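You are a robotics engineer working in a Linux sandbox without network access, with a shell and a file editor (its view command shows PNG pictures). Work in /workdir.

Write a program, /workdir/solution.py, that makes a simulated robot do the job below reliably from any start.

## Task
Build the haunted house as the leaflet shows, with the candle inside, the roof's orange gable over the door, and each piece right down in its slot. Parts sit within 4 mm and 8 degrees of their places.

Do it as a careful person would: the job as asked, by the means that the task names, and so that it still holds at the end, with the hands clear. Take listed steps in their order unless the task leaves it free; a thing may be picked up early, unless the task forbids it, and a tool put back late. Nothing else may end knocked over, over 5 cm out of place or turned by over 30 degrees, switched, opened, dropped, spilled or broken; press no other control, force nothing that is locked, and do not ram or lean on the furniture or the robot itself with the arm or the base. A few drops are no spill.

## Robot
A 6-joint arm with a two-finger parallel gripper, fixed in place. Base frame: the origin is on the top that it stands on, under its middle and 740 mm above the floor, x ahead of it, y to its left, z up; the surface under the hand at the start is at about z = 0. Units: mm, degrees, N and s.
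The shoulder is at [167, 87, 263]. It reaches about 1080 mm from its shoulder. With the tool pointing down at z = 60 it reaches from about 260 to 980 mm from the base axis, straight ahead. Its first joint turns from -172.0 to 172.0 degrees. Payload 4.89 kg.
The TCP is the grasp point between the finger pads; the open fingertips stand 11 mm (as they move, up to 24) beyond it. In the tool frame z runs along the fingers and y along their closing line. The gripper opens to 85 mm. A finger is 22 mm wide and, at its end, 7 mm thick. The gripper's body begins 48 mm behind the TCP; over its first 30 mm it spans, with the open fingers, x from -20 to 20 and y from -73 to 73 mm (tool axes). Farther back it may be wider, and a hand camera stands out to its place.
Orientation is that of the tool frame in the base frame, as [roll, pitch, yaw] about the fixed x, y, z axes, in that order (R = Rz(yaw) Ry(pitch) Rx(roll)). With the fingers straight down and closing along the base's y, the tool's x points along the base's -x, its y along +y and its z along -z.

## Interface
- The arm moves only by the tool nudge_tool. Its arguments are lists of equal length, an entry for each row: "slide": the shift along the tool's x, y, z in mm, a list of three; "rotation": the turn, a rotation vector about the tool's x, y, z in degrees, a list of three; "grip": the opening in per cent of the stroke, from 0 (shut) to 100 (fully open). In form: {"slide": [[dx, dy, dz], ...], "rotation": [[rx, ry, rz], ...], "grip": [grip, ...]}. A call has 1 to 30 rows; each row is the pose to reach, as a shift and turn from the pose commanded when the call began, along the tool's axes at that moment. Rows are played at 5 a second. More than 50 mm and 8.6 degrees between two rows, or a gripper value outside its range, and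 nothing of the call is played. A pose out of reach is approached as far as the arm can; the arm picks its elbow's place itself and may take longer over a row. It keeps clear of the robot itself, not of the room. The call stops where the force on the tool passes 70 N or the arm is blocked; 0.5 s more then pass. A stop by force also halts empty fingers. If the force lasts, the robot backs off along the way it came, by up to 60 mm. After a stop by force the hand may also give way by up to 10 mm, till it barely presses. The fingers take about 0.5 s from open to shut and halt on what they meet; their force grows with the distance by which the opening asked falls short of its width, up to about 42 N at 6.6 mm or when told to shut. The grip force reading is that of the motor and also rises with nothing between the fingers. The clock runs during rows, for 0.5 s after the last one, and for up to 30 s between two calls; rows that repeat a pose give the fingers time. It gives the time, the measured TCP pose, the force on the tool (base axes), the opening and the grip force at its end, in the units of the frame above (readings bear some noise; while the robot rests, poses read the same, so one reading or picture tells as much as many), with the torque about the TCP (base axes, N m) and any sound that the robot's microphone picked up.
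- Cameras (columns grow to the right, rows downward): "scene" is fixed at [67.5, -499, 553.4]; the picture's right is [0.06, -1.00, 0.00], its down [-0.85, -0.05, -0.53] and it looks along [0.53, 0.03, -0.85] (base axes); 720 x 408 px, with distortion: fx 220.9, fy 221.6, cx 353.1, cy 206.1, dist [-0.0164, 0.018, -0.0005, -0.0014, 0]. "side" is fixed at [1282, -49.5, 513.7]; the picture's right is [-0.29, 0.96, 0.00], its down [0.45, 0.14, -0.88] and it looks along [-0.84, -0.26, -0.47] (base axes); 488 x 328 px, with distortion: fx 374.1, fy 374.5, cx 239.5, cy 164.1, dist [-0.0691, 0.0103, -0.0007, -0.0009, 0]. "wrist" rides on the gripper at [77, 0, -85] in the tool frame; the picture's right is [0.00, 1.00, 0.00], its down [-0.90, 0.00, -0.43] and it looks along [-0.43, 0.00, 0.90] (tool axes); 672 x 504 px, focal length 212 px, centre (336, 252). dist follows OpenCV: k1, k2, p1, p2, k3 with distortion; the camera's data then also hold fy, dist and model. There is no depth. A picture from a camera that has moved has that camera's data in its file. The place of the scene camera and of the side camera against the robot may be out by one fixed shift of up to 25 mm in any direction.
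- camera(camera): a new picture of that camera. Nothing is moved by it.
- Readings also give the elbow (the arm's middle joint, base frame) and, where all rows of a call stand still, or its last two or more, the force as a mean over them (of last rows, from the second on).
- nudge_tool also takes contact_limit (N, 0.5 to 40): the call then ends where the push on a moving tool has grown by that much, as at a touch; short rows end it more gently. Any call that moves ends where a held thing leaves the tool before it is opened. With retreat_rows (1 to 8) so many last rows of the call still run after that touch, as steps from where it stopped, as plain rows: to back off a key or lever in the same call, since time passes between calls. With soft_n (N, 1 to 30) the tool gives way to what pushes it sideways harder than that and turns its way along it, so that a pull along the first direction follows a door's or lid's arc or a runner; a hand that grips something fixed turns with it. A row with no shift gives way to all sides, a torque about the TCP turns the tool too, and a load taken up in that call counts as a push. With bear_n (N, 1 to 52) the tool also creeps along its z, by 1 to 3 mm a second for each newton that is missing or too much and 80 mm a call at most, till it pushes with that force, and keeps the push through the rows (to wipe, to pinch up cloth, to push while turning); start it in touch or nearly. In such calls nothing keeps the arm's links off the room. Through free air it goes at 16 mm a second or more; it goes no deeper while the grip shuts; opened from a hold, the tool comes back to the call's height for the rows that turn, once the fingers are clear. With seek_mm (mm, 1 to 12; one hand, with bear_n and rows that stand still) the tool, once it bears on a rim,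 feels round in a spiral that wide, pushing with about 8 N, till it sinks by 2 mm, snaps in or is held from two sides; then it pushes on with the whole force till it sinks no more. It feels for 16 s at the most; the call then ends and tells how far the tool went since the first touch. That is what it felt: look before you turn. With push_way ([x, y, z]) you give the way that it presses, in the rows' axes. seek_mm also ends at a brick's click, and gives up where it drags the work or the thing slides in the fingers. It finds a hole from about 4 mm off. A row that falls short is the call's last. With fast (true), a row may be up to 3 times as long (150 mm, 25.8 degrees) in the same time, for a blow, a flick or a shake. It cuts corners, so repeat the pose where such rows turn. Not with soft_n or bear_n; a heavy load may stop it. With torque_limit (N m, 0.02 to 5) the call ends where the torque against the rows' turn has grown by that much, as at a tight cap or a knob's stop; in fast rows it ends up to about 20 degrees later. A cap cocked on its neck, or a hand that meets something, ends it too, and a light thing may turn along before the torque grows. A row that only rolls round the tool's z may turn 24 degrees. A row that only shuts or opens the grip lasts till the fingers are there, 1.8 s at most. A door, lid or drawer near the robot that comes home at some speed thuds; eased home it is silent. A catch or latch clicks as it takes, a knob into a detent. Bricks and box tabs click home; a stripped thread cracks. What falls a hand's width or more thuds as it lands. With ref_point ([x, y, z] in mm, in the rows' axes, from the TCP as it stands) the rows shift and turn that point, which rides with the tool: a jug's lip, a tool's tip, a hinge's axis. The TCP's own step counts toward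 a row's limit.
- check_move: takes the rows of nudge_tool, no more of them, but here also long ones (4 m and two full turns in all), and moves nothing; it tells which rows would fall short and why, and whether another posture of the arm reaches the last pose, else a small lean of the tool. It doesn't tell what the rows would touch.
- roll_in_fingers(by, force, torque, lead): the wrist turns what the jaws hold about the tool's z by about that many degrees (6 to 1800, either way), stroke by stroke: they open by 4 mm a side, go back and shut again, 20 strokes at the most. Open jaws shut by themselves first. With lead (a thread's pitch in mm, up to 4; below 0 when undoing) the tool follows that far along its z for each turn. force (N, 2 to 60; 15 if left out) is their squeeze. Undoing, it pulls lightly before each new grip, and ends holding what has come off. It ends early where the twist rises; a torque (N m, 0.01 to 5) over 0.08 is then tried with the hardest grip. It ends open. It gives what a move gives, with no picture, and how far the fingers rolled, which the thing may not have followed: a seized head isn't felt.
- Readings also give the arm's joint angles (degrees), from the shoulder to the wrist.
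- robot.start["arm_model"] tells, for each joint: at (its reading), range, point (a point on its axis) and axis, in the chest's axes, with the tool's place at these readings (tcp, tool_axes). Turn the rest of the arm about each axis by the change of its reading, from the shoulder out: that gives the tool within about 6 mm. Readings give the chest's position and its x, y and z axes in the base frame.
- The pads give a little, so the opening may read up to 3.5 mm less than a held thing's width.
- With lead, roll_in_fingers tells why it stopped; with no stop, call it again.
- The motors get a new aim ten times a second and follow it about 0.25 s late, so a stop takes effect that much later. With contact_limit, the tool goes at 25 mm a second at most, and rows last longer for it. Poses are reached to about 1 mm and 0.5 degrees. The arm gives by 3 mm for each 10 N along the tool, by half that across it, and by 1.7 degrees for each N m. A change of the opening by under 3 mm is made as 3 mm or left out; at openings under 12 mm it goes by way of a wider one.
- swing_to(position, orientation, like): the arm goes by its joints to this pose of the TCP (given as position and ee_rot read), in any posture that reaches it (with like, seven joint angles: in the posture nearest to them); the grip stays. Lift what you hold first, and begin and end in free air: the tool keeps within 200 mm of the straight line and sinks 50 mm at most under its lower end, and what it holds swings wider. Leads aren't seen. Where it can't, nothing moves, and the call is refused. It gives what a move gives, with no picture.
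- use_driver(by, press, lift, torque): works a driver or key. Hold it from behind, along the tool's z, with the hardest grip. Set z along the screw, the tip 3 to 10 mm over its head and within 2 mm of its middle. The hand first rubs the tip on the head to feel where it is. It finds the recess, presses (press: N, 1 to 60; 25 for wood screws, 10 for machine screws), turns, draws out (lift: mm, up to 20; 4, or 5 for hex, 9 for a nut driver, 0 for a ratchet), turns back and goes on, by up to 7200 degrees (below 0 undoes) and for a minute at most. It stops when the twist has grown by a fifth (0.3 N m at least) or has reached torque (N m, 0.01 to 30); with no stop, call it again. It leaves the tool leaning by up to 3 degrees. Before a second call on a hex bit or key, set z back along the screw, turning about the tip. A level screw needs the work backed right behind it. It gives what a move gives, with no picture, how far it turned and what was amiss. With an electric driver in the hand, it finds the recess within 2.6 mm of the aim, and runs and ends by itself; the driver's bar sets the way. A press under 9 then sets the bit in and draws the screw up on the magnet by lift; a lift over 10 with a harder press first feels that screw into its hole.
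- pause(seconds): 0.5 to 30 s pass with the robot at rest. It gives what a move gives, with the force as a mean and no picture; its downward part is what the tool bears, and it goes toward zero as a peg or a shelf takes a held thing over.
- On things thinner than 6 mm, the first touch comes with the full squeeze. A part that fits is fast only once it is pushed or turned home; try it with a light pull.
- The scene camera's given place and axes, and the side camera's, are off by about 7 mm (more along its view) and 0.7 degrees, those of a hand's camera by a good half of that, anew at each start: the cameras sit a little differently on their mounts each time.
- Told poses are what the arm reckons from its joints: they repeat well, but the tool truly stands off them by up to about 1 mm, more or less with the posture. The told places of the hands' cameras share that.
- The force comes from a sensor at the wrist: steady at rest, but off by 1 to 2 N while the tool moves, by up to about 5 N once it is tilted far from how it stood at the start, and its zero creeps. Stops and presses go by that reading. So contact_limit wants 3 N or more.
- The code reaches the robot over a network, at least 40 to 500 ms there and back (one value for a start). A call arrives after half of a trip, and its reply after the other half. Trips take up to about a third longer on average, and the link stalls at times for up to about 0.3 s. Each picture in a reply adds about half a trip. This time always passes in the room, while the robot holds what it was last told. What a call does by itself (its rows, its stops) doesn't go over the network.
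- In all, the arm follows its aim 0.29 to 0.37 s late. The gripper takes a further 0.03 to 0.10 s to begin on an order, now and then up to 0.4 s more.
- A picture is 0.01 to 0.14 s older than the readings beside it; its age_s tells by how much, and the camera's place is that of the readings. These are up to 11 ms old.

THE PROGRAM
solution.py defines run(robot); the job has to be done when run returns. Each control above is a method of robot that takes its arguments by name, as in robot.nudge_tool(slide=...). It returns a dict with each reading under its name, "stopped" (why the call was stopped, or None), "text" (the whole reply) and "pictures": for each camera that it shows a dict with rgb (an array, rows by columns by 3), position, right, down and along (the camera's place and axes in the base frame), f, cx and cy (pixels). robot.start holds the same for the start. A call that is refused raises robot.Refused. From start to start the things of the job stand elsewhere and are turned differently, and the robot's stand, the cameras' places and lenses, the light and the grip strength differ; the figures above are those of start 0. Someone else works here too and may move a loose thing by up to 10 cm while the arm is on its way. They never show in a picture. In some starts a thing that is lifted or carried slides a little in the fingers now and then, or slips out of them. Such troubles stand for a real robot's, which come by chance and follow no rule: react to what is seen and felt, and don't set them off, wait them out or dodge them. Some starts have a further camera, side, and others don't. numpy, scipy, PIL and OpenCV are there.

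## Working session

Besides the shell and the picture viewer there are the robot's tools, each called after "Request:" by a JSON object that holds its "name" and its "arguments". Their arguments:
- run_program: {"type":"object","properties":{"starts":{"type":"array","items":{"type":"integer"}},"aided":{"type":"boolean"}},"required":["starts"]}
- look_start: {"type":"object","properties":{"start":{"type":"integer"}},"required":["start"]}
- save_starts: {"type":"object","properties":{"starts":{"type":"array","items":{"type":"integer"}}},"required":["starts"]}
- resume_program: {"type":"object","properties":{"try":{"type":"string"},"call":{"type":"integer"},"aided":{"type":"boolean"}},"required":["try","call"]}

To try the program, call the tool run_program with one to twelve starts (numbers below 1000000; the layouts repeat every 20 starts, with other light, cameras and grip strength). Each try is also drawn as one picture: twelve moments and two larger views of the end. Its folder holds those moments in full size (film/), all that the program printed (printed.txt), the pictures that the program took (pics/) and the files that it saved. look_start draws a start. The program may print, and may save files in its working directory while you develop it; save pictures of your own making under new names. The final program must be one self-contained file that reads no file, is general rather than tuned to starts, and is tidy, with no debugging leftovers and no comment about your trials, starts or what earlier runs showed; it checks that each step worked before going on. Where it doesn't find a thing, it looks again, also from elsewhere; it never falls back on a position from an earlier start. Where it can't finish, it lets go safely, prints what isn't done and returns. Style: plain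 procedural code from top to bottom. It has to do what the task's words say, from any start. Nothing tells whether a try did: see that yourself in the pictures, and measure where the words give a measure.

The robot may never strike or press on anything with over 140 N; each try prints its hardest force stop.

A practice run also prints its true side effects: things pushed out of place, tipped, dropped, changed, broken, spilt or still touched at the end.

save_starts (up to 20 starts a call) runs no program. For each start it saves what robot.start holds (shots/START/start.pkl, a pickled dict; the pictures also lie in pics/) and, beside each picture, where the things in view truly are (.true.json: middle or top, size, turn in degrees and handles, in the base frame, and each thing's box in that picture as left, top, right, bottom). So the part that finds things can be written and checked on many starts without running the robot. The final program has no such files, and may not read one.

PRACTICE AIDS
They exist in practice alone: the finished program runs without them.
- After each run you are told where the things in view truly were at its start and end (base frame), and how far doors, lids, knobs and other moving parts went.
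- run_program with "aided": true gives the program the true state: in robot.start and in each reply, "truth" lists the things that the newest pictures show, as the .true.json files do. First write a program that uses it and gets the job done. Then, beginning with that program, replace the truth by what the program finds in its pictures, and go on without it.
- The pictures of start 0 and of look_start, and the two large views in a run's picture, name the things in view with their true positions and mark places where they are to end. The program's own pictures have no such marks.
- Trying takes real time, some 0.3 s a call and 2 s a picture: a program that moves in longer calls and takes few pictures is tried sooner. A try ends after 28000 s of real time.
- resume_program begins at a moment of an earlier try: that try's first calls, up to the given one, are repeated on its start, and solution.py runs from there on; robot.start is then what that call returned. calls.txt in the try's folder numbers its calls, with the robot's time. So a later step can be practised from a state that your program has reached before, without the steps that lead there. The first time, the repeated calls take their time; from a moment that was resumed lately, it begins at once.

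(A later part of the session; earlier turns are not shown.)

Request:
{"name": "run_program", "arguments": {"starts": [361,362,364,365,366,372,374,379], "aided": false}}

```text
start 361: the program ran to its end; ended at 1098 s after 581 calls; force stops 0; side effects: none; picture: runs/043_start361/film.png
truly, at the start (base frame, mm): house plinth middle [490.0, -254.0, 15.0], turned -180.0 degrees; door wall middle [705.0, -389.0, 80.0], turned 180.0 degrees; window wall middle [850.0, -389.0, 80.0], turned -180.0 degrees; side wall middle [705.0, -304.0, 45.0], turned 180.0 degrees; side wall middle [850.0, -304.0, 45.0], turned 180.0 degrees; flameless candle middle [563.0, -127.0, 32.0], turned 112.0 degrees; house roof middle [255.0, -359.0, 52.0], turned 180.0 degrees; chimney middle [746.0, -176.0, 29.0], turned -136.0 degrees; wooden bat middle [285.0, -214.0, 33.0], turned 180.0 degrees; tree trunk middle [115.0, -384.0, 55.0], turned 180.0 degrees; tree crown middle [115.0, -294.0, 68.0], turned -180.0 degrees; picket fence middle [680.0, -224.0, 33.0], turned 180.0 degrees; picket fence middle [775.0, -224.0, 33.0], turned 180.0 degrees; gravestone middle [865.0, -224.0, 33.0], turned 180.0 degrees; wooden ghost middle [190.0, -214.0, 40.0], turned 180.0 degrees; haunted house leaflet middle [441.0, -547.0, 133.0], turned 180.0 degrees
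truly, at the end (base frame, mm): house plinth middle [490.0, -254.0, 15.0], turned -180.0 degrees; door wall middle [530.0, -241.0, 86.0], turned -180.0 degrees; window wall middle [530.0, -317.0, 86.0], turned -180.0 degrees; side wall middle [488.0, -279.0, 63.0], turned 90.0 degrees; side wall middle [573.0, -279.0, 63.0], turned 90.0 degrees; flameless candle middle [530.0, -279.0, 38.0], turned 85.0 degrees; house roof middle [530.0, -279.0, 130.0], turned 180.0 degrees; chimney middle [530.0, -315.0, 189.0], turned -180.0 degrees; wooden bat middle [530.0, -239.0, 191.0], turned 180.0 degrees; tree trunk middle [411.0, -289.0, 61.0], turned -180.0 degrees; tree crown middle [411.0, -288.0, 86.0], turned 90.0 degrees; picket fence middle [482.0, -186.0, 39.0], turned 0.0 degrees; picket fence middle [578.0, -186.0, 39.0], turned 0.0 degrees; gravestone middle [390.0, -188.0, 39.0], turned 180.0 degrees; wooden ghost middle [430.0, -220.0, 46.0], turned -180.0 degrees; house board middle [490.0, -274.0, 9.0], turned -180.0 degrees
The house is built.

start 362: the program ran to its end; ended at 977 s after 616 calls; force stops 0; side effects: none; picture: runs/043_start362/film.png
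truly, at the start (base frame, mm): house plinth middle [491.0, 61.0, 15.0], turned -135.0 degrees; door wall middle [738.0, 117.0, 80.0], turned -135.0 degrees; window wall middle [841.0, 220.0, 80.0], turned -135.0 degrees; side wall middle [678.0, 177.0, 45.0], turned -135.0 degrees; side wall middle [781.0, 280.0, 45.0], turned -135.0 degrees; flameless candle middle [536.0, 298.0, 32.0], turned -101.0 degrees; house roof middle [399.0, -180.0, 52.0], turned -135.0 degrees; chimney middle [748.0, 467.0, 11.0], turned -36.0 degrees; wooden bat middle [317.0, -56.0, 33.0], turned -135.0 degrees; tree trunk middle [317.0, -296.0, 55.0], turned -135.0 degrees; tree crown middle [254.0, -233.0, 68.0], turned -135.0 degrees; picket fence middle [604.0, 216.0, 33.0], turned -135.0 degrees; picket fence middle [671.0, 284.0, 33.0], turned -135.0 degrees; gravestone middle [735.0, 347.0, 33.0], turned -135.0 degrees; wooden ghost middle [250.0, -123.0, 40.0], turned -135.0 degrees; haunted house leaflet middle [696.0, -144.0, 133.0], turned -135.0 degrees
truly, at the end (base frame, mm): house plinth middle [492.0, 61.0, 15.0], turned -135.0 degrees; door wall middle [511.0, 98.0, 86.0], turned -135.0 degrees; window wall middle [564.0, 44.0, 86.0], turned -135.0 degrees; side wall middle [508.0, 41.0, 63.0], turned 135.0 degrees; side wall middle [568.0, 102.0, 63.0], turned 135.0 degrees; flameless candle middle [538.0, 72.0, 38.0], turned -138.0 degrees; house roof middle [538.0, 71.0, 130.0], turned -135.0 degrees; chimney middle [563.0, 45.0, 189.0], turned -136.0 degrees; wooden bat middle [510.0, 100.0, 191.0], turned -136.0 degrees; tree trunk middle [460.0, -20.0, 61.0], turned -135.0 degrees; tree crown middle [460.0, -20.0, 86.0], turned 135.0 degrees; picket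 fence middle [438.0, 104.0, 39.0], turned 45.0 degrees; picket fence middle [507.0, 171.0, 39.0], turned -135.0 degrees; gravestone middle [374.0, 37.0, 39.0], turned -136.0 degrees; wooden ghost middle [425.0, 43.0, 46.0], turned -135.0 degrees; house board middle [505.0, 47.0, 9.0], turned -135.0 degrees
The house is built.

start 364: the program ran to its end; ended at 987 s after 605 calls; force stops 0; side effects: none; picture: runs/043_start364/film.png
truly, at the start (base frame, mm): house plinth middle [440.0, -304.0, 15.0], turned 180.0 degrees; door wall middle [655.0, -439.0, 80.0], turned 180.0 degrees; window wall middle [800.0, -439.0, 80.0], turned 180.0 degrees; side wall middle [655.0, -354.0, 45.0], turned 180.0 degrees; side wall middle [800.0, -354.0, 45.0], turned 180.0 degrees; flameless candle middle [636.0, -167.0, 32.0], turned -161.0 degrees; house roof middle [205.0, -409.0, 52.0], turned 180.0 degrees; chimney middle [728.0, -148.0, 12.0], turned 106.0 degrees; wooden bat middle [235.0, -264.0, 33.0], turned 180.0 degrees; tree trunk middle [65.0, -434.0, 55.0], turned 180.0 degrees; tree crown middle [65.0, -344.0, 68.0], turned -180.0 degrees; picket fence middle [630.0, -274.0, 33.0], turned 180.0 degrees; picket fence middle [725.0, -274.0, 33.0], turned 180.0 degrees; gravestone middle [815.0, -274.0, 33.0], turned 180.0 degrees; wooden ghost middle [140.0, -264.0, 40.0], turned 180.0 degrees; house board middle [440.0, -324.0, 9.0], turned 180.0 degrees
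truly, at the end (base frame, mm): house plinth middle [441.0, -305.0, 15.0], turned -180.0 degrees; door wall middle [481.0, -292.0, 86.0], turned -180.0 degrees; window wall middle [481.0, -368.0, 86.0], turned 180.0 degrees; side wall middle [438.0, -330.0, 63.0], turned 90.0 degrees; side wall middle [524.0, -330.0, 63.0], turned 90.0 degrees; flameless candle middle [481.0, -330.0, 38.0], turned -145.0 degrees; house roof middle [481.0, -331.0, 130.0], turned 180.0 degrees; chimney middle [481.0, -367.0, 189.0], turned -178.0 degrees; wooden bat middle [481.0, -291.0, 191.0], turned 179.0 degrees; tree trunk middle [362.0, -340.0, 61.0], turned -180.0 degrees; tree crown middle [362.0, -340.0, 86.0], turned 90.0 degrees; picket fence middle [432.0, -237.0, 39.0], turned 0.0 degrees; picket fence middle [529.0, -237.0, 39.0], turned 180.0 degrees; gravestone middle [340.0, -239.0, 39.0], turned 180.0 degrees; wooden ghost middle [381.0, -271.0, 46.0], turned 180.0 degrees; house board middle [440.0, -324.0, 9.0], turned 180.0 degrees
The house is built.

start 365: the program ran to its end; ended at 1339 s after 755 calls; force stops 0; side effects: none; picture: runs/043_start365/film.png
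truly, at the start (base frame, mm): house plinth middle [490.0, -304.0, 15.0], turned 180.0 degrees; door wall middle [705.0, -439.0, 80.0], turned 180.0 degrees; window wall middle [850.0, -439.0, 80.0], turned -180.0 degrees; side wall middle [705.0, -354.0, 45.0], turned 180.0 degrees; side wall middle [850.0, -354.0, 45.0], turned 180.0 degrees; flameless candle middle [614.0, -155.0, 30.0], turned 155.0 degrees; house roof middle [255.0, -409.0, 52.0], turned 180.0 degrees; chimney middle [931.0, -192.0, 23.0], turned -61.0 degrees; wooden bat middle [285.0, -264.0, 33.0], turned 180.0 degrees; tree trunk middle [115.0, -434.0, 55.0], turned 180.0 degrees; tree crown middle [115.0, -344.0, 68.0], turned -180.0 degrees; picket fence middle [680.0, -274.0, 33.0], turned 180.0 degrees; picket fence middle [775.0, -274.0, 33.0], turned 180.0 degrees; gravestone middle [865.0, -274.0, 33.0], turned 180.0 degrees; wooden ghost middle [190.0, -264.0, 40.0], turned 180.0 degrees
truly, at the end (base frame, mm): house plinth middle [490.0, -304.0, 15.0], turned -180.0 degrees; door wall middle [531.0, -291.0, 86.0], turned -180.0 degrees; window wall middle [531.0, -367.0, 86.0], turned -180.0 degrees; side wall middle [488.0, -329.0, 63.0], turned 90.0 degrees; side wall middle [574.0, -329.0, 63.0], turned -90.0 degrees; flameless candle middle [531.0, -329.0, 38.0], turned 177.0 degrees; house roof middle [531.0, -330.0, 130.0], turned -180.0 degrees; chimney middle [531.0, -366.0, 189.0], turned 0.0 degrees; wooden bat middle [531.0, -290.0, 191.0], turned -180.0 degrees; tree trunk middle [411.0, -339.0, 61.0], turned -180.0 degrees; tree crown middle [411.0, -339.0, 86.0], turned 90.0 degrees; picket fence middle [482.0, -236.0, 39.0], turned 0.0 degrees; picket fence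 middle [579.0, -236.0, 39.0], turned -180.0 degrees; gravestone middle [390.0, -239.0, 39.0], turned 180.0 degrees; wooden ghost middle [431.0, -270.0, 46.0], turned -180.0 degrees; house board middle [490.0, -324.0, 9.0], turned -180.0 degrees
Setback: the left wall slipped out of the fingers.
The house is built.

start 366: the program ran to its end; ended at 1065 s after 630 calls; force stops 0; side effects: none; picture: runs/043_start366/film.png
truly, at the start (base frame, mm): house plinth middle [490.0, -254.0, 15.0], turned 180.0 degrees; door wall middle [705.0, -389.0, 80.0], turned 180.0 degrees; window wall middle [850.0, -389.0, 80.0], turned 180.0 degrees; side wall middle [705.0, -304.0, 45.0], turned 180.0 degrees; side wall middle [850.0, -304.0, 45.0], turned 180.0 degrees; flameless candle middle [710.0, -98.0, 29.0], turned 41.0 degrees; house roof middle [255.0, -359.0, 52.0], turned 180.0 degrees; chimney middle [733.0, -192.0, 29.0], turned 35.0 degrees; wooden bat middle [285.0, -214.0, 33.0], turned 180.0 degrees; tree trunk middle [115.0, -384.0, 55.0], turned 180.0 degrees; tree crown middle [115.0, -294.0, 68.0], turned -180.0 degrees; picket fence middle [680.0, -224.0, 33.0], turned 180.0 degrees; picket fence middle [775.0, -224.0, 33.0], turned 180.0 degrees; gravestone middle [865.0, -224.0, 33.0], turned 180.0 degrees; wooden ghost middle [190.0, -214.0, 40.0], turned 180.0 degrees; house board middle [490.0, -274.0, 9.0], turned 180.0 degrees
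truly, at the end (base frame, mm): house plinth middle [492.0, -255.0, 15.0], turned 180.0 degrees; door wall middle [532.0, -242.0, 86.0], turned 180.0 degrees; window wall middle [532.0, -318.0, 86.0], turned 180.0 degrees; side wall middle [489.0, -280.0, 63.0], turned 90.0 degrees; side wall middle [575.0, -281.0, 63.0], turned 90.0 degrees; flameless candle middle [532.0, -280.0, 38.0], turned 68.0 degrees; house roof middle [532.0, -281.0, 130.0], turned 180.0 degrees; chimney middle [532.0, -317.0, 189.0], turned 0.0 degrees; wooden bat middle [532.0, -241.0, 191.0], turned -180.0 degrees; tree trunk middle [413.0, -290.0, 61.0], turned 180.0 degrees; tree crown middle [413.0, -290.0, 86.0], turned 90.0 degrees; picket fence middle [484.0, -187.0, 39.0], turned 0.0 degrees; picket fence middle [580.0, -187.0, 39.0], turned 180.0 degrees; gravestone middle [392.0, -189.0, 39.0], turned 180.0 degrees; wooden ghost middle [432.0, -221.0, 46.0], turned -180.0 degrees; house board middle [490.0, -274.0, 9.0], turned 180.0 degrees
The house is built.

start 372: the program ran to its end; ended at 1118 s after 627 calls; force stops 0; side effects: none; picture: runs/043_start372/film.png
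truly, at the start (base frame, mm): house plinth middle [455.0, 25.0, 15.0], turned -135.0 degrees; door wall middle [703.0, 82.0, 80.0], turned -135.0 degrees; window wall middle [805.0, 184.0, 80.0], turned -135.0 degrees; side wall middle [643.0, 142.0, 45.0], turned -135.0 degrees; side wall middle [745.0, 245.0, 45.0], turned -135.0 degrees; flameless candle middle [439.0, 222.0, 30.0], turned 178.0 degrees; house roof middle [343.0, -224.0, 52.0], turned -45.0 degrees; chimney middle [632.0, 312.0, 29.0], turned 107.0 degrees; wooden bat middle [282.0, -91.0, 33.0], turned -135.0 degrees; tree trunk middle [282.0, -332.0, 55.0], turned -135.0 degrees; tree crown middle [218.0, -268.0, 68.0], turned -135.0 degrees; picket fence middle [569.0, 181.0, 33.0], turned -135.0 degrees; picket fence middle [636.0, 248.0, 33.0], turned -135.0 degrees; gravestone middle [699.0, 312.0, 33.0], turned -135.0 degrees; wooden ghost middle [215.0, -158.0, 40.0], turned -135.0 degrees; haunted house leaflet middle [660.0, -180.0, 133.0], turned -135.0 degrees
truly, at the end (base frame, mm): house plinth middle [456.0, 25.0, 15.0], turned -135.0 degrees; door wall middle [476.0, 62.0, 86.0], turned -135.0 degrees; window wall middle [529.0, 8.0, 86.0], turned -135.0 degrees; side wall middle [472.0, 5.0, 63.0], turned 135.0 degrees; side wall middle [533.0, 65.0, 63.0], turned 135.0 degrees; flameless candle middle [502.0, 36.0, 38.0], turned -150.0 degrees; house roof middle [503.0, 35.0, 130.0], turned -135.0 degrees; chimney middle [528.0, 9.0, 189.0], turned 44.0 degrees; wooden bat middle [474.0, 63.0, 191.0], turned -135.0 degrees; tree trunk middle [425.0, -56.0, 61.0], turned -135.0 degrees; tree crown middle [425.0, -57.0, 86.0], turned 135.0 degrees; picket fence middle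 [403.0, 67.0, 39.0], turned 45.0 degrees; picket fence middle [470.0, 135.0, 39.0], turned -135.0 degrees; gravestone middle [338.0, 1.0, 39.0], turned -135.0 degrees; wooden ghost middle [389.0, 6.0, 46.0], turned -135.0 degrees; house board middle [470.0, 11.0, 9.0], turned -135.0 degrees
The house is built.

start 374: the program ran to its end; ended at 1108 s after 602 calls; force stops 0; side effects: none; picture: runs/043_start374/film.png
truly, at the start (base frame, mm): house plinth middle [490.0, -254.0, 15.0], turned 180.0 degrees; door wall middle [705.0, -389.0, 80.0], turned 180.0 degrees; window wall middle [850.0, -389.0, 80.0], turned 180.0 degrees; side wall middle [705.0, -304.0, 45.0], turned 180.0 degrees; side wall middle [850.0, -304.0, 45.0], turned 180.0 degrees; flameless candle middle [713.0, -100.0, 29.0], turned -180.0 degrees; house roof middle [255.0, -359.0, 52.0], turned 180.0 degrees; chimney middle [867.0, -181.0, 29.0], turned 160.0 degrees; wooden bat middle [285.0, -214.0, 33.0], turned 180.0 degrees; tree trunk middle [115.0, -384.0, 55.0], turned 180.0 degrees; tree crown middle [115.0, -294.0, 68.0], turned -180.0 degrees; picket fence middle [680.0, -224.0, 33.0], turned 180.0 degrees; picket fence middle [775.0, -224.0, 33.0], turned 180.0 degrees; gravestone middle [865.0, -224.0, 33.0], turned 180.0 degrees; wooden ghost middle [190.0, -214.0, 40.0], turned 180.0 degrees; house board middle [490.0, -274.0, 9.0], turned 180.0 degrees
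truly, at the end (base frame, mm): house plinth middle [490.0, -254.0, 15.0], turned -180.0 degrees; door wall middle [530.0, -242.0, 86.0], turned 180.0 degrees; window wall middle [530.0, -317.0, 86.0], turned 180.0 degrees; side wall middle [488.0, -279.0, 63.0], turned 90.0 degrees; side wall middle [573.0, -280.0, 63.0], turned 90.0 degrees; flameless candle middle [531.0, -279.0, 38.0], turned 152.0 degrees; house roof middle [530.0, -280.0, 130.0], turned 180.0 degrees; chimney middle [530.0, -316.0, 189.0], turned 180.0 degrees; wooden bat middle [531.0, -239.0, 191.0], turned -180.0 degrees; tree trunk middle [411.0, -290.0, 61.0], turned -180.0 degrees; tree crown middle [411.0, -290.0, 86.0], turned 90.0 degrees; picket fence middle [482.0, -186.0, 39.0], turned -1.0 degrees; picket fence middle [578.0, -187.0, 39.0], turned 180.0 degrees; gravestone middle [390.0, -189.0, 39.0], turned -180.0 degrees; wooden ghost middle [430.0, -221.0, 46.0], turned -180.0 degrees; house board middle [490.0, -274.0, 9.0], turned -180.0 degrees
The house is built.

start 379: the program ran to its end; ended at 946 s after 580 calls; force stops 0; side effects: none; picture: runs/043_start379/film.png
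truly, at the start (base frame, mm): house plinth middle [490.0, -254.0, 15.0], turned 180.0 degrees; door wall middle [705.0, -389.0, 80.0], turned 180.0 degrees; window wall middle [850.0, -389.0, 80.0], turned 180.0 degrees; side wall middle [705.0, -304.0, 45.0], turned 180.0 degrees; side wall middle [850.0, -304.0, 45.0], turned 180.0 degrees; flameless candle middle [689.0, -99.0, 29.0], turned 71.0 degrees; house roof middle [255.0, -359.0, 52.0], turned 180.0 degrees; chimney middle [849.0, -178.0, 29.0], turned 127.0 degrees; wooden bat middle [285.0, -214.0, 33.0], turned 180.0 degrees; tree trunk middle [115.0, -384.0, 55.0], turned 180.0 degrees; tree crown middle [115.0, -294.0, 68.0], turned -180.0 degrees; picket fence middle [680.0, -224.0, 33.0], turned 180.0 degrees; picket fence middle [775.0, -224.0, 33.0], turned 180.0 degrees; gravestone middle [865.0, -224.0, 33.0], turned 180.0 degrees; wooden ghost middle [190.0, -214.0, 40.0], turned 180.0 degrees; haunted house leaflet middle [490.0, -544.0, 133.0], turned -180.0 degrees
truly, at the end (base frame, mm): house plinth middle [490.0, -254.0, 15.0], turned 180.0 degrees; door wall middle [530.0, -241.0, 86.0], turned -180.0 degrees; window wall middle [530.0, -317.0, 86.0], turned -180.0 degrees; side wall middle [487.0, -279.0, 63.0], turned 90.0 degrees; side wall middle [573.0, -279.0, 63.0], turned 90.0 degrees; flameless candle middle [530.0, -278.0, 38.0], turned 71.0 degrees; house roof middle [530.0, -279.0, 130.0], turned -180.0 degrees; chimney middle [530.0, -315.0, 189.0], turned -180.0 degrees; wooden bat middle [529.0, -239.0, 191.0], turned 179.0 degrees; tree trunk middle [411.0, -289.0, 61.0], turned -180.0 degrees; tree crown middle [411.0, -289.0, 86.0], turned 90.0 degrees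; picket fence middle [482.0, -186.0, 39.0], turned 0.0 degrees; picket fence middle [578.0, -186.0, 39.0], turned -180.0 degrees; gravestone middle [390.0, -188.0, 39.0], turned 180.0 degrees; wooden ghost middle [430.0, -220.0, 46.0], turned -180.0 degrees; house board middle [490.0, -274.0, 9.0], turned 180.0 degrees
The house is built.
```

Request:
{"name": "run_program", "arguments": {"starts": [367,368,370,371,373,375,378,383], "aided": false}}

```text
start 367: the program ran to its end; ended at 902 s after 585 calls; force stops 0; side effects: none; picture: runs/044_start367/film.png
truly, at the start (base frame, mm): house plinth middle [490.0, -254.0, 15.0], turned -180.0 degrees; door wall middle [705.0, -389.0, 80.0], turned 180.0 degrees; window wall middle [850.0, -389.0, 80.0], turned -180.0 degrees; side wall middle [705.0, -304.0, 45.0], turned 180.0 degrees; side wall middle [850.0, -304.0, 45.0], turned 180.0 degrees; flameless candle middle [595.0, -134.0, 32.0], turned -94.0 degrees; house roof middle [255.0, -359.0, 52.0], turned 180.0 degrees; chimney middle [822.0, -53.0, 23.0], turned 87.0 degrees; wooden bat middle [285.0, -214.0, 33.0], turned 180.0 degrees; tree trunk middle [115.0, -384.0, 55.0], turned 180.0 degrees; tree crown middle [115.0, -294.0, 68.0], turned -180.0 degrees; picket fence middle [680.0, -224.0, 33.0], turned 180.0 degrees; picket fence middle [775.0, -224.0, 33.0], turned 180.0 degrees; gravestone middle [865.0, -224.0, 33.0], turned 180.0 degrees; wooden ghost middle [190.0, -214.0, 40.0], turned 180.0 degrees; house board middle [490.0, -274.0, 9.0], turned 180.0 degrees
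truly, at the end (base frame, mm): house plinth middle [490.0, -255.0, 15.0], turned 180.0 degrees; door wall middle [530.0, -242.0, 86.0], turned 180.0 degrees; window wall middle [530.0, -318.0, 86.0], turned 180.0 degrees; side wall middle [487.0, -280.0, 63.0], turned 90.0 degrees; side wall middle [573.0, -280.0, 63.0], turned 90.0 degrees; flameless candle middle [530.0, -280.0, 38.0], turned -89.0 degrees; house roof middle [530.0, -280.0, 130.0], turned 180.0 degrees; chimney middle [530.0, -316.0, 189.0], turned 0.0 degrees; wooden bat middle [530.0, -240.0, 191.0], turned -180.0 degrees; tree trunk middle [411.0, -290.0, 61.0], turned 180.0 degrees; tree crown middle [411.0, -290.0, 86.0], turned 90.0 degrees; picket fence middle [482.0, -187.0, 39.0], turned -1.0 degrees; picket fence middle [578.0, -187.0, 39.0], turned 180.0 degrees; gravestone middle [390.0, -189.0, 39.0], turned -180.0 degrees; wooden ghost middle [430.0, -220.0, 46.0], turned -180.0 degrees; house board middle [490.0, -274.0, 9.0], turned 180.0 degrees
The house is built.

start 368: the program ran to its end; ended at 920 s after 582 calls; force stops 0; side effects: none; picture: runs/044_start368/film.png
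truly, at the start (base frame, mm): house plinth middle [490.0, -254.0, 15.0], turned -180.0 degrees; door wall middle [705.0, -389.0, 80.0], turned 180.0 degrees; window wall middle [850.0, -389.0, 80.0], turned -180.0 degrees; side wall middle [705.0, -304.0, 45.0], turned 180.0 degrees; side wall middle [850.0, -304.0, 45.0], turned 180.0 degrees; flameless candle middle [688.0, -136.0, 32.0], turned -154.0 degrees; house roof middle [255.0, -359.0, 52.0], turned 180.0 degrees; chimney middle [876.0, -137.0, 29.0], turned -174.0 degrees; wooden bat middle [285.0, -214.0, 33.0], turned 180.0 degrees; tree trunk middle [115.0, -384.0, 55.0], turned 180.0 degrees; tree crown middle [115.0, -294.0, 68.0], turned -180.0 degrees; picket fence middle [680.0, -224.0, 33.0], turned 180.0 degrees; picket fence middle [775.0, -224.0, 33.0], turned 180.0 degrees; gravestone middle [865.0, -224.0, 33.0], turned 180.0 degrees; wooden ghost middle [190.0, -214.0, 40.0], turned 180.0 degrees; haunted house leaflet middle [511.0, -546.0, 133.0], turned 180.0 degrees
truly, at the end (base frame, mm): house plinth middle [490.0, -254.0, 15.0], turned 180.0 degrees; door wall middle [530.0, -241.0, 86.0], turned 180.0 degrees; window wall middle [530.0, -318.0, 86.0], turned 180.0 degrees; side wall middle [488.0, -280.0, 63.0], turned 90.0 degrees; side wall middle [574.0, -280.0, 63.0], turned 90.0 degrees; flameless candle middle [531.0, -279.0, 38.0], turned -153.0 degrees; house roof middle [530.0, -279.0, 130.0], turned -180.0 degrees; chimney middle [530.0, -316.0, 189.0], turned -180.0 degrees; wooden bat middle [530.0, -239.0, 191.0], turned 180.0 degrees; tree trunk middle [411.0, -289.0, 61.0], turned 180.0 degrees; tree crown middle [412.0, -289.0, 86.0], turned 90.0 degrees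; picket fence middle [482.0, -187.0, 39.0], turned 0.0 degrees; picket fence middle [578.0, -186.0, 39.0], turned -180.0 degrees; gravestone middle [390.0, -188.0, 39.0], turned -180.0 degrees; wooden ghost middle [430.0, -221.0, 46.0], turned 180.0 degrees; house board middle [490.0, -274.0, 9.0], turned 180.0 degrees
The house is built.

start 370: the program ran to its end; ended at 1010 s after 582 calls; force stops 0; side effects: none; picture: runs/044_start370/film.png
truly, at the start (base frame, mm): house plinth middle [490.0, -254.0, 15.0], turned -180.0 degrees; door wall middle [705.0, -389.0, 80.0], turned 180.0 degrees; window wall middle [850.0, -389.0, 80.0], turned -180.0 degrees; side wall middle [705.0, -304.0, 45.0], turned 180.0 degrees; side wall middle [850.0, -304.0, 45.0], turned 180.0 degrees; flameless candle middle [708.0, -122.0, 32.0], turned 153.0 degrees; house roof middle [255.0, -359.0, 52.0], turned 180.0 degrees; chimney middle [789.0, -70.0, 23.0], turned -4.0 degrees; wooden bat middle [285.0, -214.0, 33.0], turned 180.0 degrees; tree trunk middle [115.0, -384.0, 55.0], turned 180.0 degrees; tree crown middle [115.0, -294.0, 68.0], turned -180.0 degrees; picket fence middle [680.0, -224.0, 33.0], turned 180.0 degrees; picket fence middle [775.0, -224.0, 33.0], turned 180.0 degrees; gravestone middle [865.0, -224.0, 33.0], turned 180.0 degrees; wooden ghost middle [190.0, -214.0, 40.0], turned 180.0 degrees
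truly, at the end (base frame, mm): house plinth middle [490.0, -253.0, 15.0], turned -180.0 degrees; door wall middle [530.0, -239.0, 86.0], turned -179.0 degrees; window wall middle [530.0, -315.0, 86.0], turned -179.0 degrees; side wall middle [487.0, -278.0, 63.0], turned 90.0 degrees; side wall middle [573.0, -277.0, 63.0], turned 90.0 degrees; flameless candle middle [530.0, -277.0, 38.0], turned 127.0 degrees; house roof middle [530.0, -278.0, 130.0], turned -179.0 degrees; chimney middle [531.0, -314.0, 189.0], turned 1.0 degrees; wooden bat middle [530.0, -238.0, 191.0], turned -179.0 degrees; tree trunk middle [411.0, -288.0, 61.0], turned -180.0 degrees; tree crown middle [411.0, -288.0, 86.0], turned 90.0 degrees; picket fence middle [481.0, -184.0, 39.0], turned 0.0 degrees; picket fence middle [577.0, -184.0, 39.0], turned 0.0 degrees; gravestone middle [390.0, -187.0, 39.0], turned -179.0 degrees; wooden ghost middle [430.0, -219.0, 46.0], turned -179.0 degrees; house board middle [490.0, -274.0, 9.0], turned -180.0 degrees
The house is built.

start 371: the program ran to its end; ended at 936 s after 606 calls; force stops 0; side effects: none; picture: runs/044_start371/film.png
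truly, at the start (base frame, mm): house plinth middle [440.0, -304.0, 15.0], turned -180.0 degrees; door wall middle [655.0, -439.0, 80.0], turned -180.0 degrees; window wall middle [800.0, -439.0, 80.0], turned -180.0 degrees; side wall middle [655.0, -354.0, 45.0], turned -180.0 degrees; side wall middle [800.0, -354.0, 45.0], turned -180.0 degrees; flameless candle middle [550.0, -178.0, 32.0], turned -44.0 degrees; house roof middle [185.0, -396.0, 52.0], turned -94.0 degrees; chimney middle [881.0, -187.0, 23.0], turned 77.0 degrees; wooden bat middle [235.0, -264.0, 33.0], turned -180.0 degrees; tree trunk middle [65.0, -434.0, 55.0], turned -180.0 degrees; tree crown middle [65.0, -344.0, 68.0], turned -180.0 degrees; picket fence middle [630.0, -274.0, 33.0], turned -180.0 degrees; picket fence middle [725.0, -274.0, 33.0], turned -180.0 degrees; gravestone middle [815.0, -274.0, 33.0], turned -180.0 degrees; wooden ghost middle [140.0, -264.0, 40.0], turned -180.0 degrees
truly, at the end (base frame, mm): house plinth middle [440.0, -304.0, 15.0], turned -180.0 degrees; door wall middle [480.0, -291.0, 86.0], turned 180.0 degrees; window wall middle [480.0, -367.0, 86.0], turned 180.0 degrees; side wall middle [437.0, -329.0, 63.0], turned 90.0 degrees; side wall middle [523.0, -330.0, 63.0], turned 90.0 degrees; flameless candle middle [481.0, -330.0, 38.0], turned -52.0 degrees; house roof middle [480.0, -330.0, 130.0], turned 180.0 degrees; chimney middle [480.0, -366.0, 189.0], turned 0.0 degrees; wooden bat middle [480.0, -290.0, 191.0], turned 180.0 degrees; tree trunk middle [361.0, -340.0, 61.0], turned -180.0 degrees; tree crown middle [361.0, -340.0, 86.0], turned 90.0 degrees; picket fence middle [432.0, -236.0, 39.0], turned 0.0 degrees; picket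 fence middle [528.0, -236.0, 39.0], turned 180.0 degrees; gravestone middle [340.0, -238.0, 39.0], turned -180.0 degrees; wooden ghost middle [380.0, -270.0, 46.0], turned 0.0 degrees; house board middle [440.0, -324.0, 9.0], turned -180.0 degrees
Setback: the roof is not in the fingers as it should be.
The house is built.

start 373: the program ran to its end; ended at 1121 s after 600 calls; force stops 0; side effects: none; picture: runs/044_start373/film.png
truly, at the start (base frame, mm): house plinth middle [490.0, -254.0, 15.0], turned -180.0 degrees; door wall middle [705.0, -389.0, 80.0], turned 180.0 degrees; window wall middle [850.0, -389.0, 80.0], turned -180.0 degrees; side wall middle [705.0, -304.0, 45.0], turned 180.0 degrees; side wall middle [850.0, -304.0, 45.0], turned 180.0 degrees; flameless candle middle [714.0, -59.0, 26.0], turned -101.0 degrees; house roof middle [255.0, -359.0, 52.0], turned 180.0 degrees; chimney middle [902.0, -134.0, 29.0], turned 169.0 degrees; wooden bat middle [285.0, -214.0, 33.0], turned 180.0 degrees; tree trunk middle [115.0, -384.0, 55.0], turned 180.0 degrees; tree crown middle [115.0, -294.0, 68.0], turned -180.0 degrees; picket fence middle [680.0, -224.0, 33.0], turned 180.0 degrees; picket fence middle [775.0, -224.0, 33.0], turned 180.0 degrees; gravestone middle [865.0, -224.0, 33.0], turned 180.0 degrees; wooden ghost middle [190.0, -214.0, 40.0], turned 180.0 degrees; haunted house leaflet middle [490.0, -544.0, 133.0], turned -180.0 degrees
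truly, at the end (base frame, mm): house plinth middle [489.0, -253.0, 15.0], turned -180.0 degrees; door wall middle [530.0, -240.0, 86.0], turned -180.0 degrees; window wall middle [530.0, -316.0, 86.0], turned -180.0 degrees; side wall middle [487.0, -278.0, 63.0], turned 90.0 degrees; side wall middle [573.0, -278.0, 63.0], turned 90.0 degrees; flameless candle middle [530.0, -278.0, 38.0], turned -167.0 degrees; house roof middle [530.0, -279.0, 130.0], turned -180.0 degrees; chimney middle [530.0, -315.0, 189.0], turned -180.0 degrees; wooden bat middle [529.0, -239.0, 191.0], turned -180.0 degrees; tree trunk middle [410.0, -288.0, 61.0], turned -180.0 degrees; tree crown middle [411.0, -288.0, 86.0], turned 90.0 degrees; picket fence middle [481.0, -185.0, 39.0], turned 0.0 degrees; picket fence middle [578.0, -186.0, 39.0], turned -180.0 degrees; gravestone middle [389.0, -187.0, 39.0], turned 180.0 degrees; wooden ghost middle [429.0, -219.0, 46.0], turned -180.0 degrees; house board middle [490.0, -274.0, 9.0], turned 180.0 degrees
The house is built.

start 375: the program ran to its end; ended at 1104 s after 622 calls; force stops 0; side effects: none; picture: runs/044_start375/film.png
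truly, at the start (base frame, mm): house plinth middle [490.0, -254.0, 15.0], turned 180.0 degrees; door wall middle [705.0, -389.0, 80.0], turned 180.0 degrees; window wall middle [850.0, -389.0, 80.0], turned -180.0 degrees; side wall middle [705.0, -304.0, 45.0], turned 180.0 degrees; side wall middle [850.0, -304.0, 45.0], turned 180.0 degrees; flameless candle middle [520.0, -99.0, 29.0], turned 86.0 degrees; house roof middle [261.0, -339.0, 52.0], turned 21.0 degrees; chimney middle [776.0, -68.0, 23.0], turned 68.0 degrees; wooden bat middle [285.0, -214.0, 33.0], turned 180.0 degrees; tree trunk middle [115.0, -384.0, 55.0], turned 180.0 degrees; tree crown middle [115.0, -294.0, 68.0], turned -180.0 degrees; picket fence middle [680.0, -224.0, 33.0], turned 180.0 degrees; picket fence middle [775.0, -224.0, 33.0], turned 180.0 degrees; gravestone middle [865.0, -224.0, 33.0], turned 180.0 degrees; wooden ghost middle [190.0, -214.0, 40.0], turned 180.0 degrees; house board middle [490.0, -274.0, 9.0], turned 180.0 degrees
truly, at the end (base frame, mm): house plinth middle [490.0, -255.0, 15.0], turned -180.0 degrees; door wall middle [530.0, -242.0, 86.0], turned -180.0 degrees; window wall middle [531.0, -318.0, 86.0], turned -180.0 degrees; side wall middle [488.0, -280.0, 63.0], turned 90.0 degrees; side wall middle [573.0, -280.0, 63.0], turned 90.0 degrees; flameless candle middle [531.0, -280.0, 38.0], turned 95.0 degrees; house roof middle [530.0, -280.0, 130.0], turned -180.0 degrees; chimney middle [531.0, -316.0, 189.0], turned 0.0 degrees; wooden bat middle [530.0, -240.0, 191.0], turned -180.0 degrees; tree trunk middle [411.0, -290.0, 61.0], turned -180.0 degrees; tree crown middle [411.0, -290.0, 86.0], turned 90.0 degrees; picket fence middle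 [482.0, -187.0, 39.0], turned 0.0 degrees; picket fence middle [578.0, -187.0, 39.0], turned -180.0 degrees; gravestone middle [390.0, -189.0, 39.0], turned -180.0 degrees; wooden ghost middle [430.0, -221.0, 46.0], turned -180.0 degrees; house board middle [490.0, -274.0, 9.0], turned -180.0 degrees
The house is built.

start 378: the program ran to its end; ended at 1051 s after 684 calls; force stops 0; side effects: none; picture: runs/044_start378/film.png
truly, at the start (base frame, mm): house plinth middle [490.0, -254.0, 15.0], turned 180.0 degrees; door wall middle [705.0, -389.0, 80.0], turned 180.0 degrees; window wall middle [850.0, -389.0, 80.0], turned -180.0 degrees; side wall middle [705.0, -304.0, 45.0], turned 180.0 degrees; side wall middle [850.0, -304.0, 45.0], turned 180.0 degrees; flameless candle middle [610.0, -101.0, 30.0], turned 111.0 degrees; house roof middle [255.0, -359.0, 52.0], turned 180.0 degrees; chimney middle [952.0, -226.0, 23.0], turned -83.0 degrees; wooden bat middle [285.0, -214.0, 33.0], turned 180.0 degrees; tree trunk middle [115.0, -384.0, 55.0], turned 180.0 degrees; tree crown middle [115.0, -294.0, 68.0], turned -180.0 degrees; picket fence middle [680.0, -224.0, 33.0], turned 180.0 degrees; picket fence middle [775.0, -224.0, 33.0], turned 180.0 degrees; gravestone middle [865.0, -224.0, 33.0], turned 180.0 degrees; wooden ghost middle [190.0, -214.0, 40.0], turned 180.0 degrees; haunted house leaflet middle [490.0, -544.0, 133.0], turned -180.0 degrees
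truly, at the end (base frame, mm): house plinth middle [490.0, -254.0, 15.0], turned 180.0 degrees; door wall middle [530.0, -242.0, 86.0], turned 180.0 degrees; window wall middle [530.0, -318.0, 86.0], turned 180.0 degrees; side wall middle [488.0, -280.0, 63.0], turned 90.0 degrees; side wall middle [574.0, -280.0, 63.0], turned 90.0 degrees; flameless candle middle [531.0, -279.0, 38.0], turned 173.0 degrees; house roof middle [530.0, -281.0, 130.0], turned 180.0 degrees; chimney middle [530.0, -317.0, 189.0], turned -180.0 degrees; wooden bat middle [530.0, -241.0, 191.0], turned 180.0 degrees; tree trunk middle [412.0, -289.0, 61.0], turned -180.0 degrees; tree crown middle [412.0, -289.0, 86.0], turned 90.0 degrees; picket fence middle [483.0, -186.0, 39.0], turned 0.0 degrees; picket fence middle [579.0, -186.0, 39.0], turned -180.0 degrees; gravestone middle [391.0, -189.0, 39.0], turned 180.0 degrees; wooden ghost middle [430.0, -221.0, 46.0], turned 180.0 degrees; house board middle [490.0, -274.0, 9.0], turned 180.0 degrees
The house is built.

start 383: the program ran to its end; ended at 943 s after 608 calls; force stops 0; side effects: none; picture: runs/044_start383/film.png
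truly, at the start (base frame, mm): house plinth middle [440.0, -304.0, 15.0], turned -180.0 degrees; door wall middle [655.0, -439.0, 80.0], turned 180.0 degrees; window wall middle [800.0, -439.0, 80.0], turned -180.0 degrees; side wall middle [655.0, -354.0, 45.0], turned 180.0 degrees; side wall middle [800.0, -354.0, 45.0], turned 180.0 degrees; flameless candle middle [490.0, -183.0, 32.0], turned -155.0 degrees; house roof middle [205.0, -409.0, 52.0], turned 180.0 degrees; chimney middle [737.0, -124.0, 23.0], turned -116.0 degrees; wooden bat middle [235.0, -264.0, 33.0], turned 180.0 degrees; tree trunk middle [65.0, -434.0, 55.0], turned 180.0 degrees; tree crown middle [65.0, -344.0, 68.0], turned -180.0 degrees; picket fence middle [630.0, -274.0, 33.0], turned 180.0 degrees; picket fence middle [725.0, -274.0, 33.0], turned 180.0 degrees; gravestone middle [815.0, -274.0, 33.0], turned 180.0 degrees; wooden ghost middle [140.0, -264.0, 40.0], turned 180.0 degrees; haunted house leaflet middle [440.0, -594.0, 133.0], turned -180.0 degrees
truly, at the end (base frame, mm): house plinth middle [440.0, -306.0, 15.0], turned 180.0 degrees; door wall middle [480.0, -293.0, 86.0], turned 180.0 degrees; window wall middle [480.0, -369.0, 86.0], turned 180.0 degrees; side wall middle [437.0, -331.0, 63.0], turned 90.0 degrees; side wall middle [523.0, -332.0, 63.0], turned 90.0 degrees; flameless candle middle [480.0, -331.0, 38.0], turned -126.0 degrees; house roof middle [480.0, -332.0, 130.0], turned 180.0 degrees; chimney middle [480.0, -368.0, 189.0], turned 180.0 degrees; wooden bat middle [480.0, -292.0, 191.0], turned 180.0 degrees; tree trunk middle [360.0, -341.0, 61.0], turned 180.0 degrees; tree crown middle [360.0, -342.0, 86.0], turned 90.0 degrees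; picket fence middle [431.0, -238.0, 39.0], turned 0.0 degrees; picket fence middle [528.0, -238.0, 39.0], turned 180.0 degrees; gravestone middle [340.0, -240.0, 39.0], turned -180.0 degrees; wooden ghost middle [380.0, -272.0, 46.0], turned 180.0 degrees; house board middle [440.0, -324.0, 9.0], turned 180.0 degrees
The house is built.
```

```bash
cd /workdir && md5sum solution.py runs/04[34]_*/solution.py | awk '{print $1}' | sort | uniq -c; grep -n "#dev\|DROPS\|truth\|open(\|log(\"" solution.py; awk 'length>120' solution.py | wc -l; cat runs/04[34]_*/printed.txt | sort | uniq -c; python - <<'EOF'
import glob,cv2,json,numpy as np,sys
ims=[]
for run in ('044_start375','044_start371','043_start372'):
    fs=sorted(glob.glob(f'runs/{run}/pics/*wrist.png'),key=lambda f:int(f.split('/')[-1].split('_')[0]))[-3:]
    ims.append(np.hstack([cv2.resize(np.clip(255*(cv2.imread(f)[::-1,::-1][170:400,200:470]/230.)**0.7,0,255).astype('uint8'),None,fx=1.55,fy=1.55,interpolation=cv2.INTER_CUBIC) for f in fs]))
cv2.imwrite('pics/final_views.png',np.vstack(ims))
EOF
```

```text
     17 3a37043615c83410188b3dae87962af8
0
      1 Setback: the left wall slipped out of the fingers.
      1 Setback: the roof is not in the fingers as it should be.
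     16 The house is built.
```

View /workdir/pics/final_views.png

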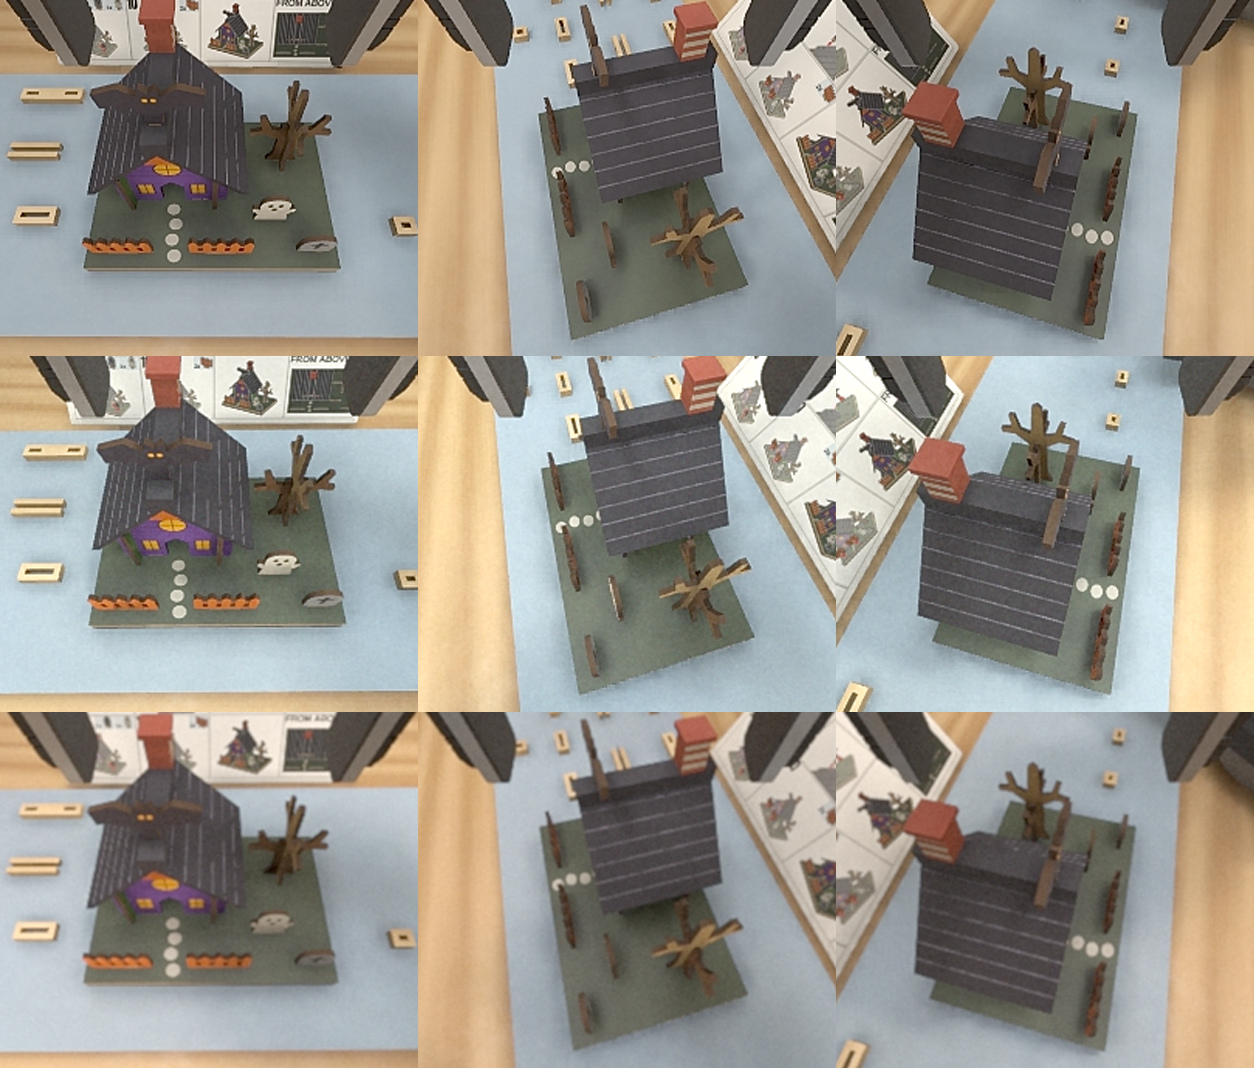

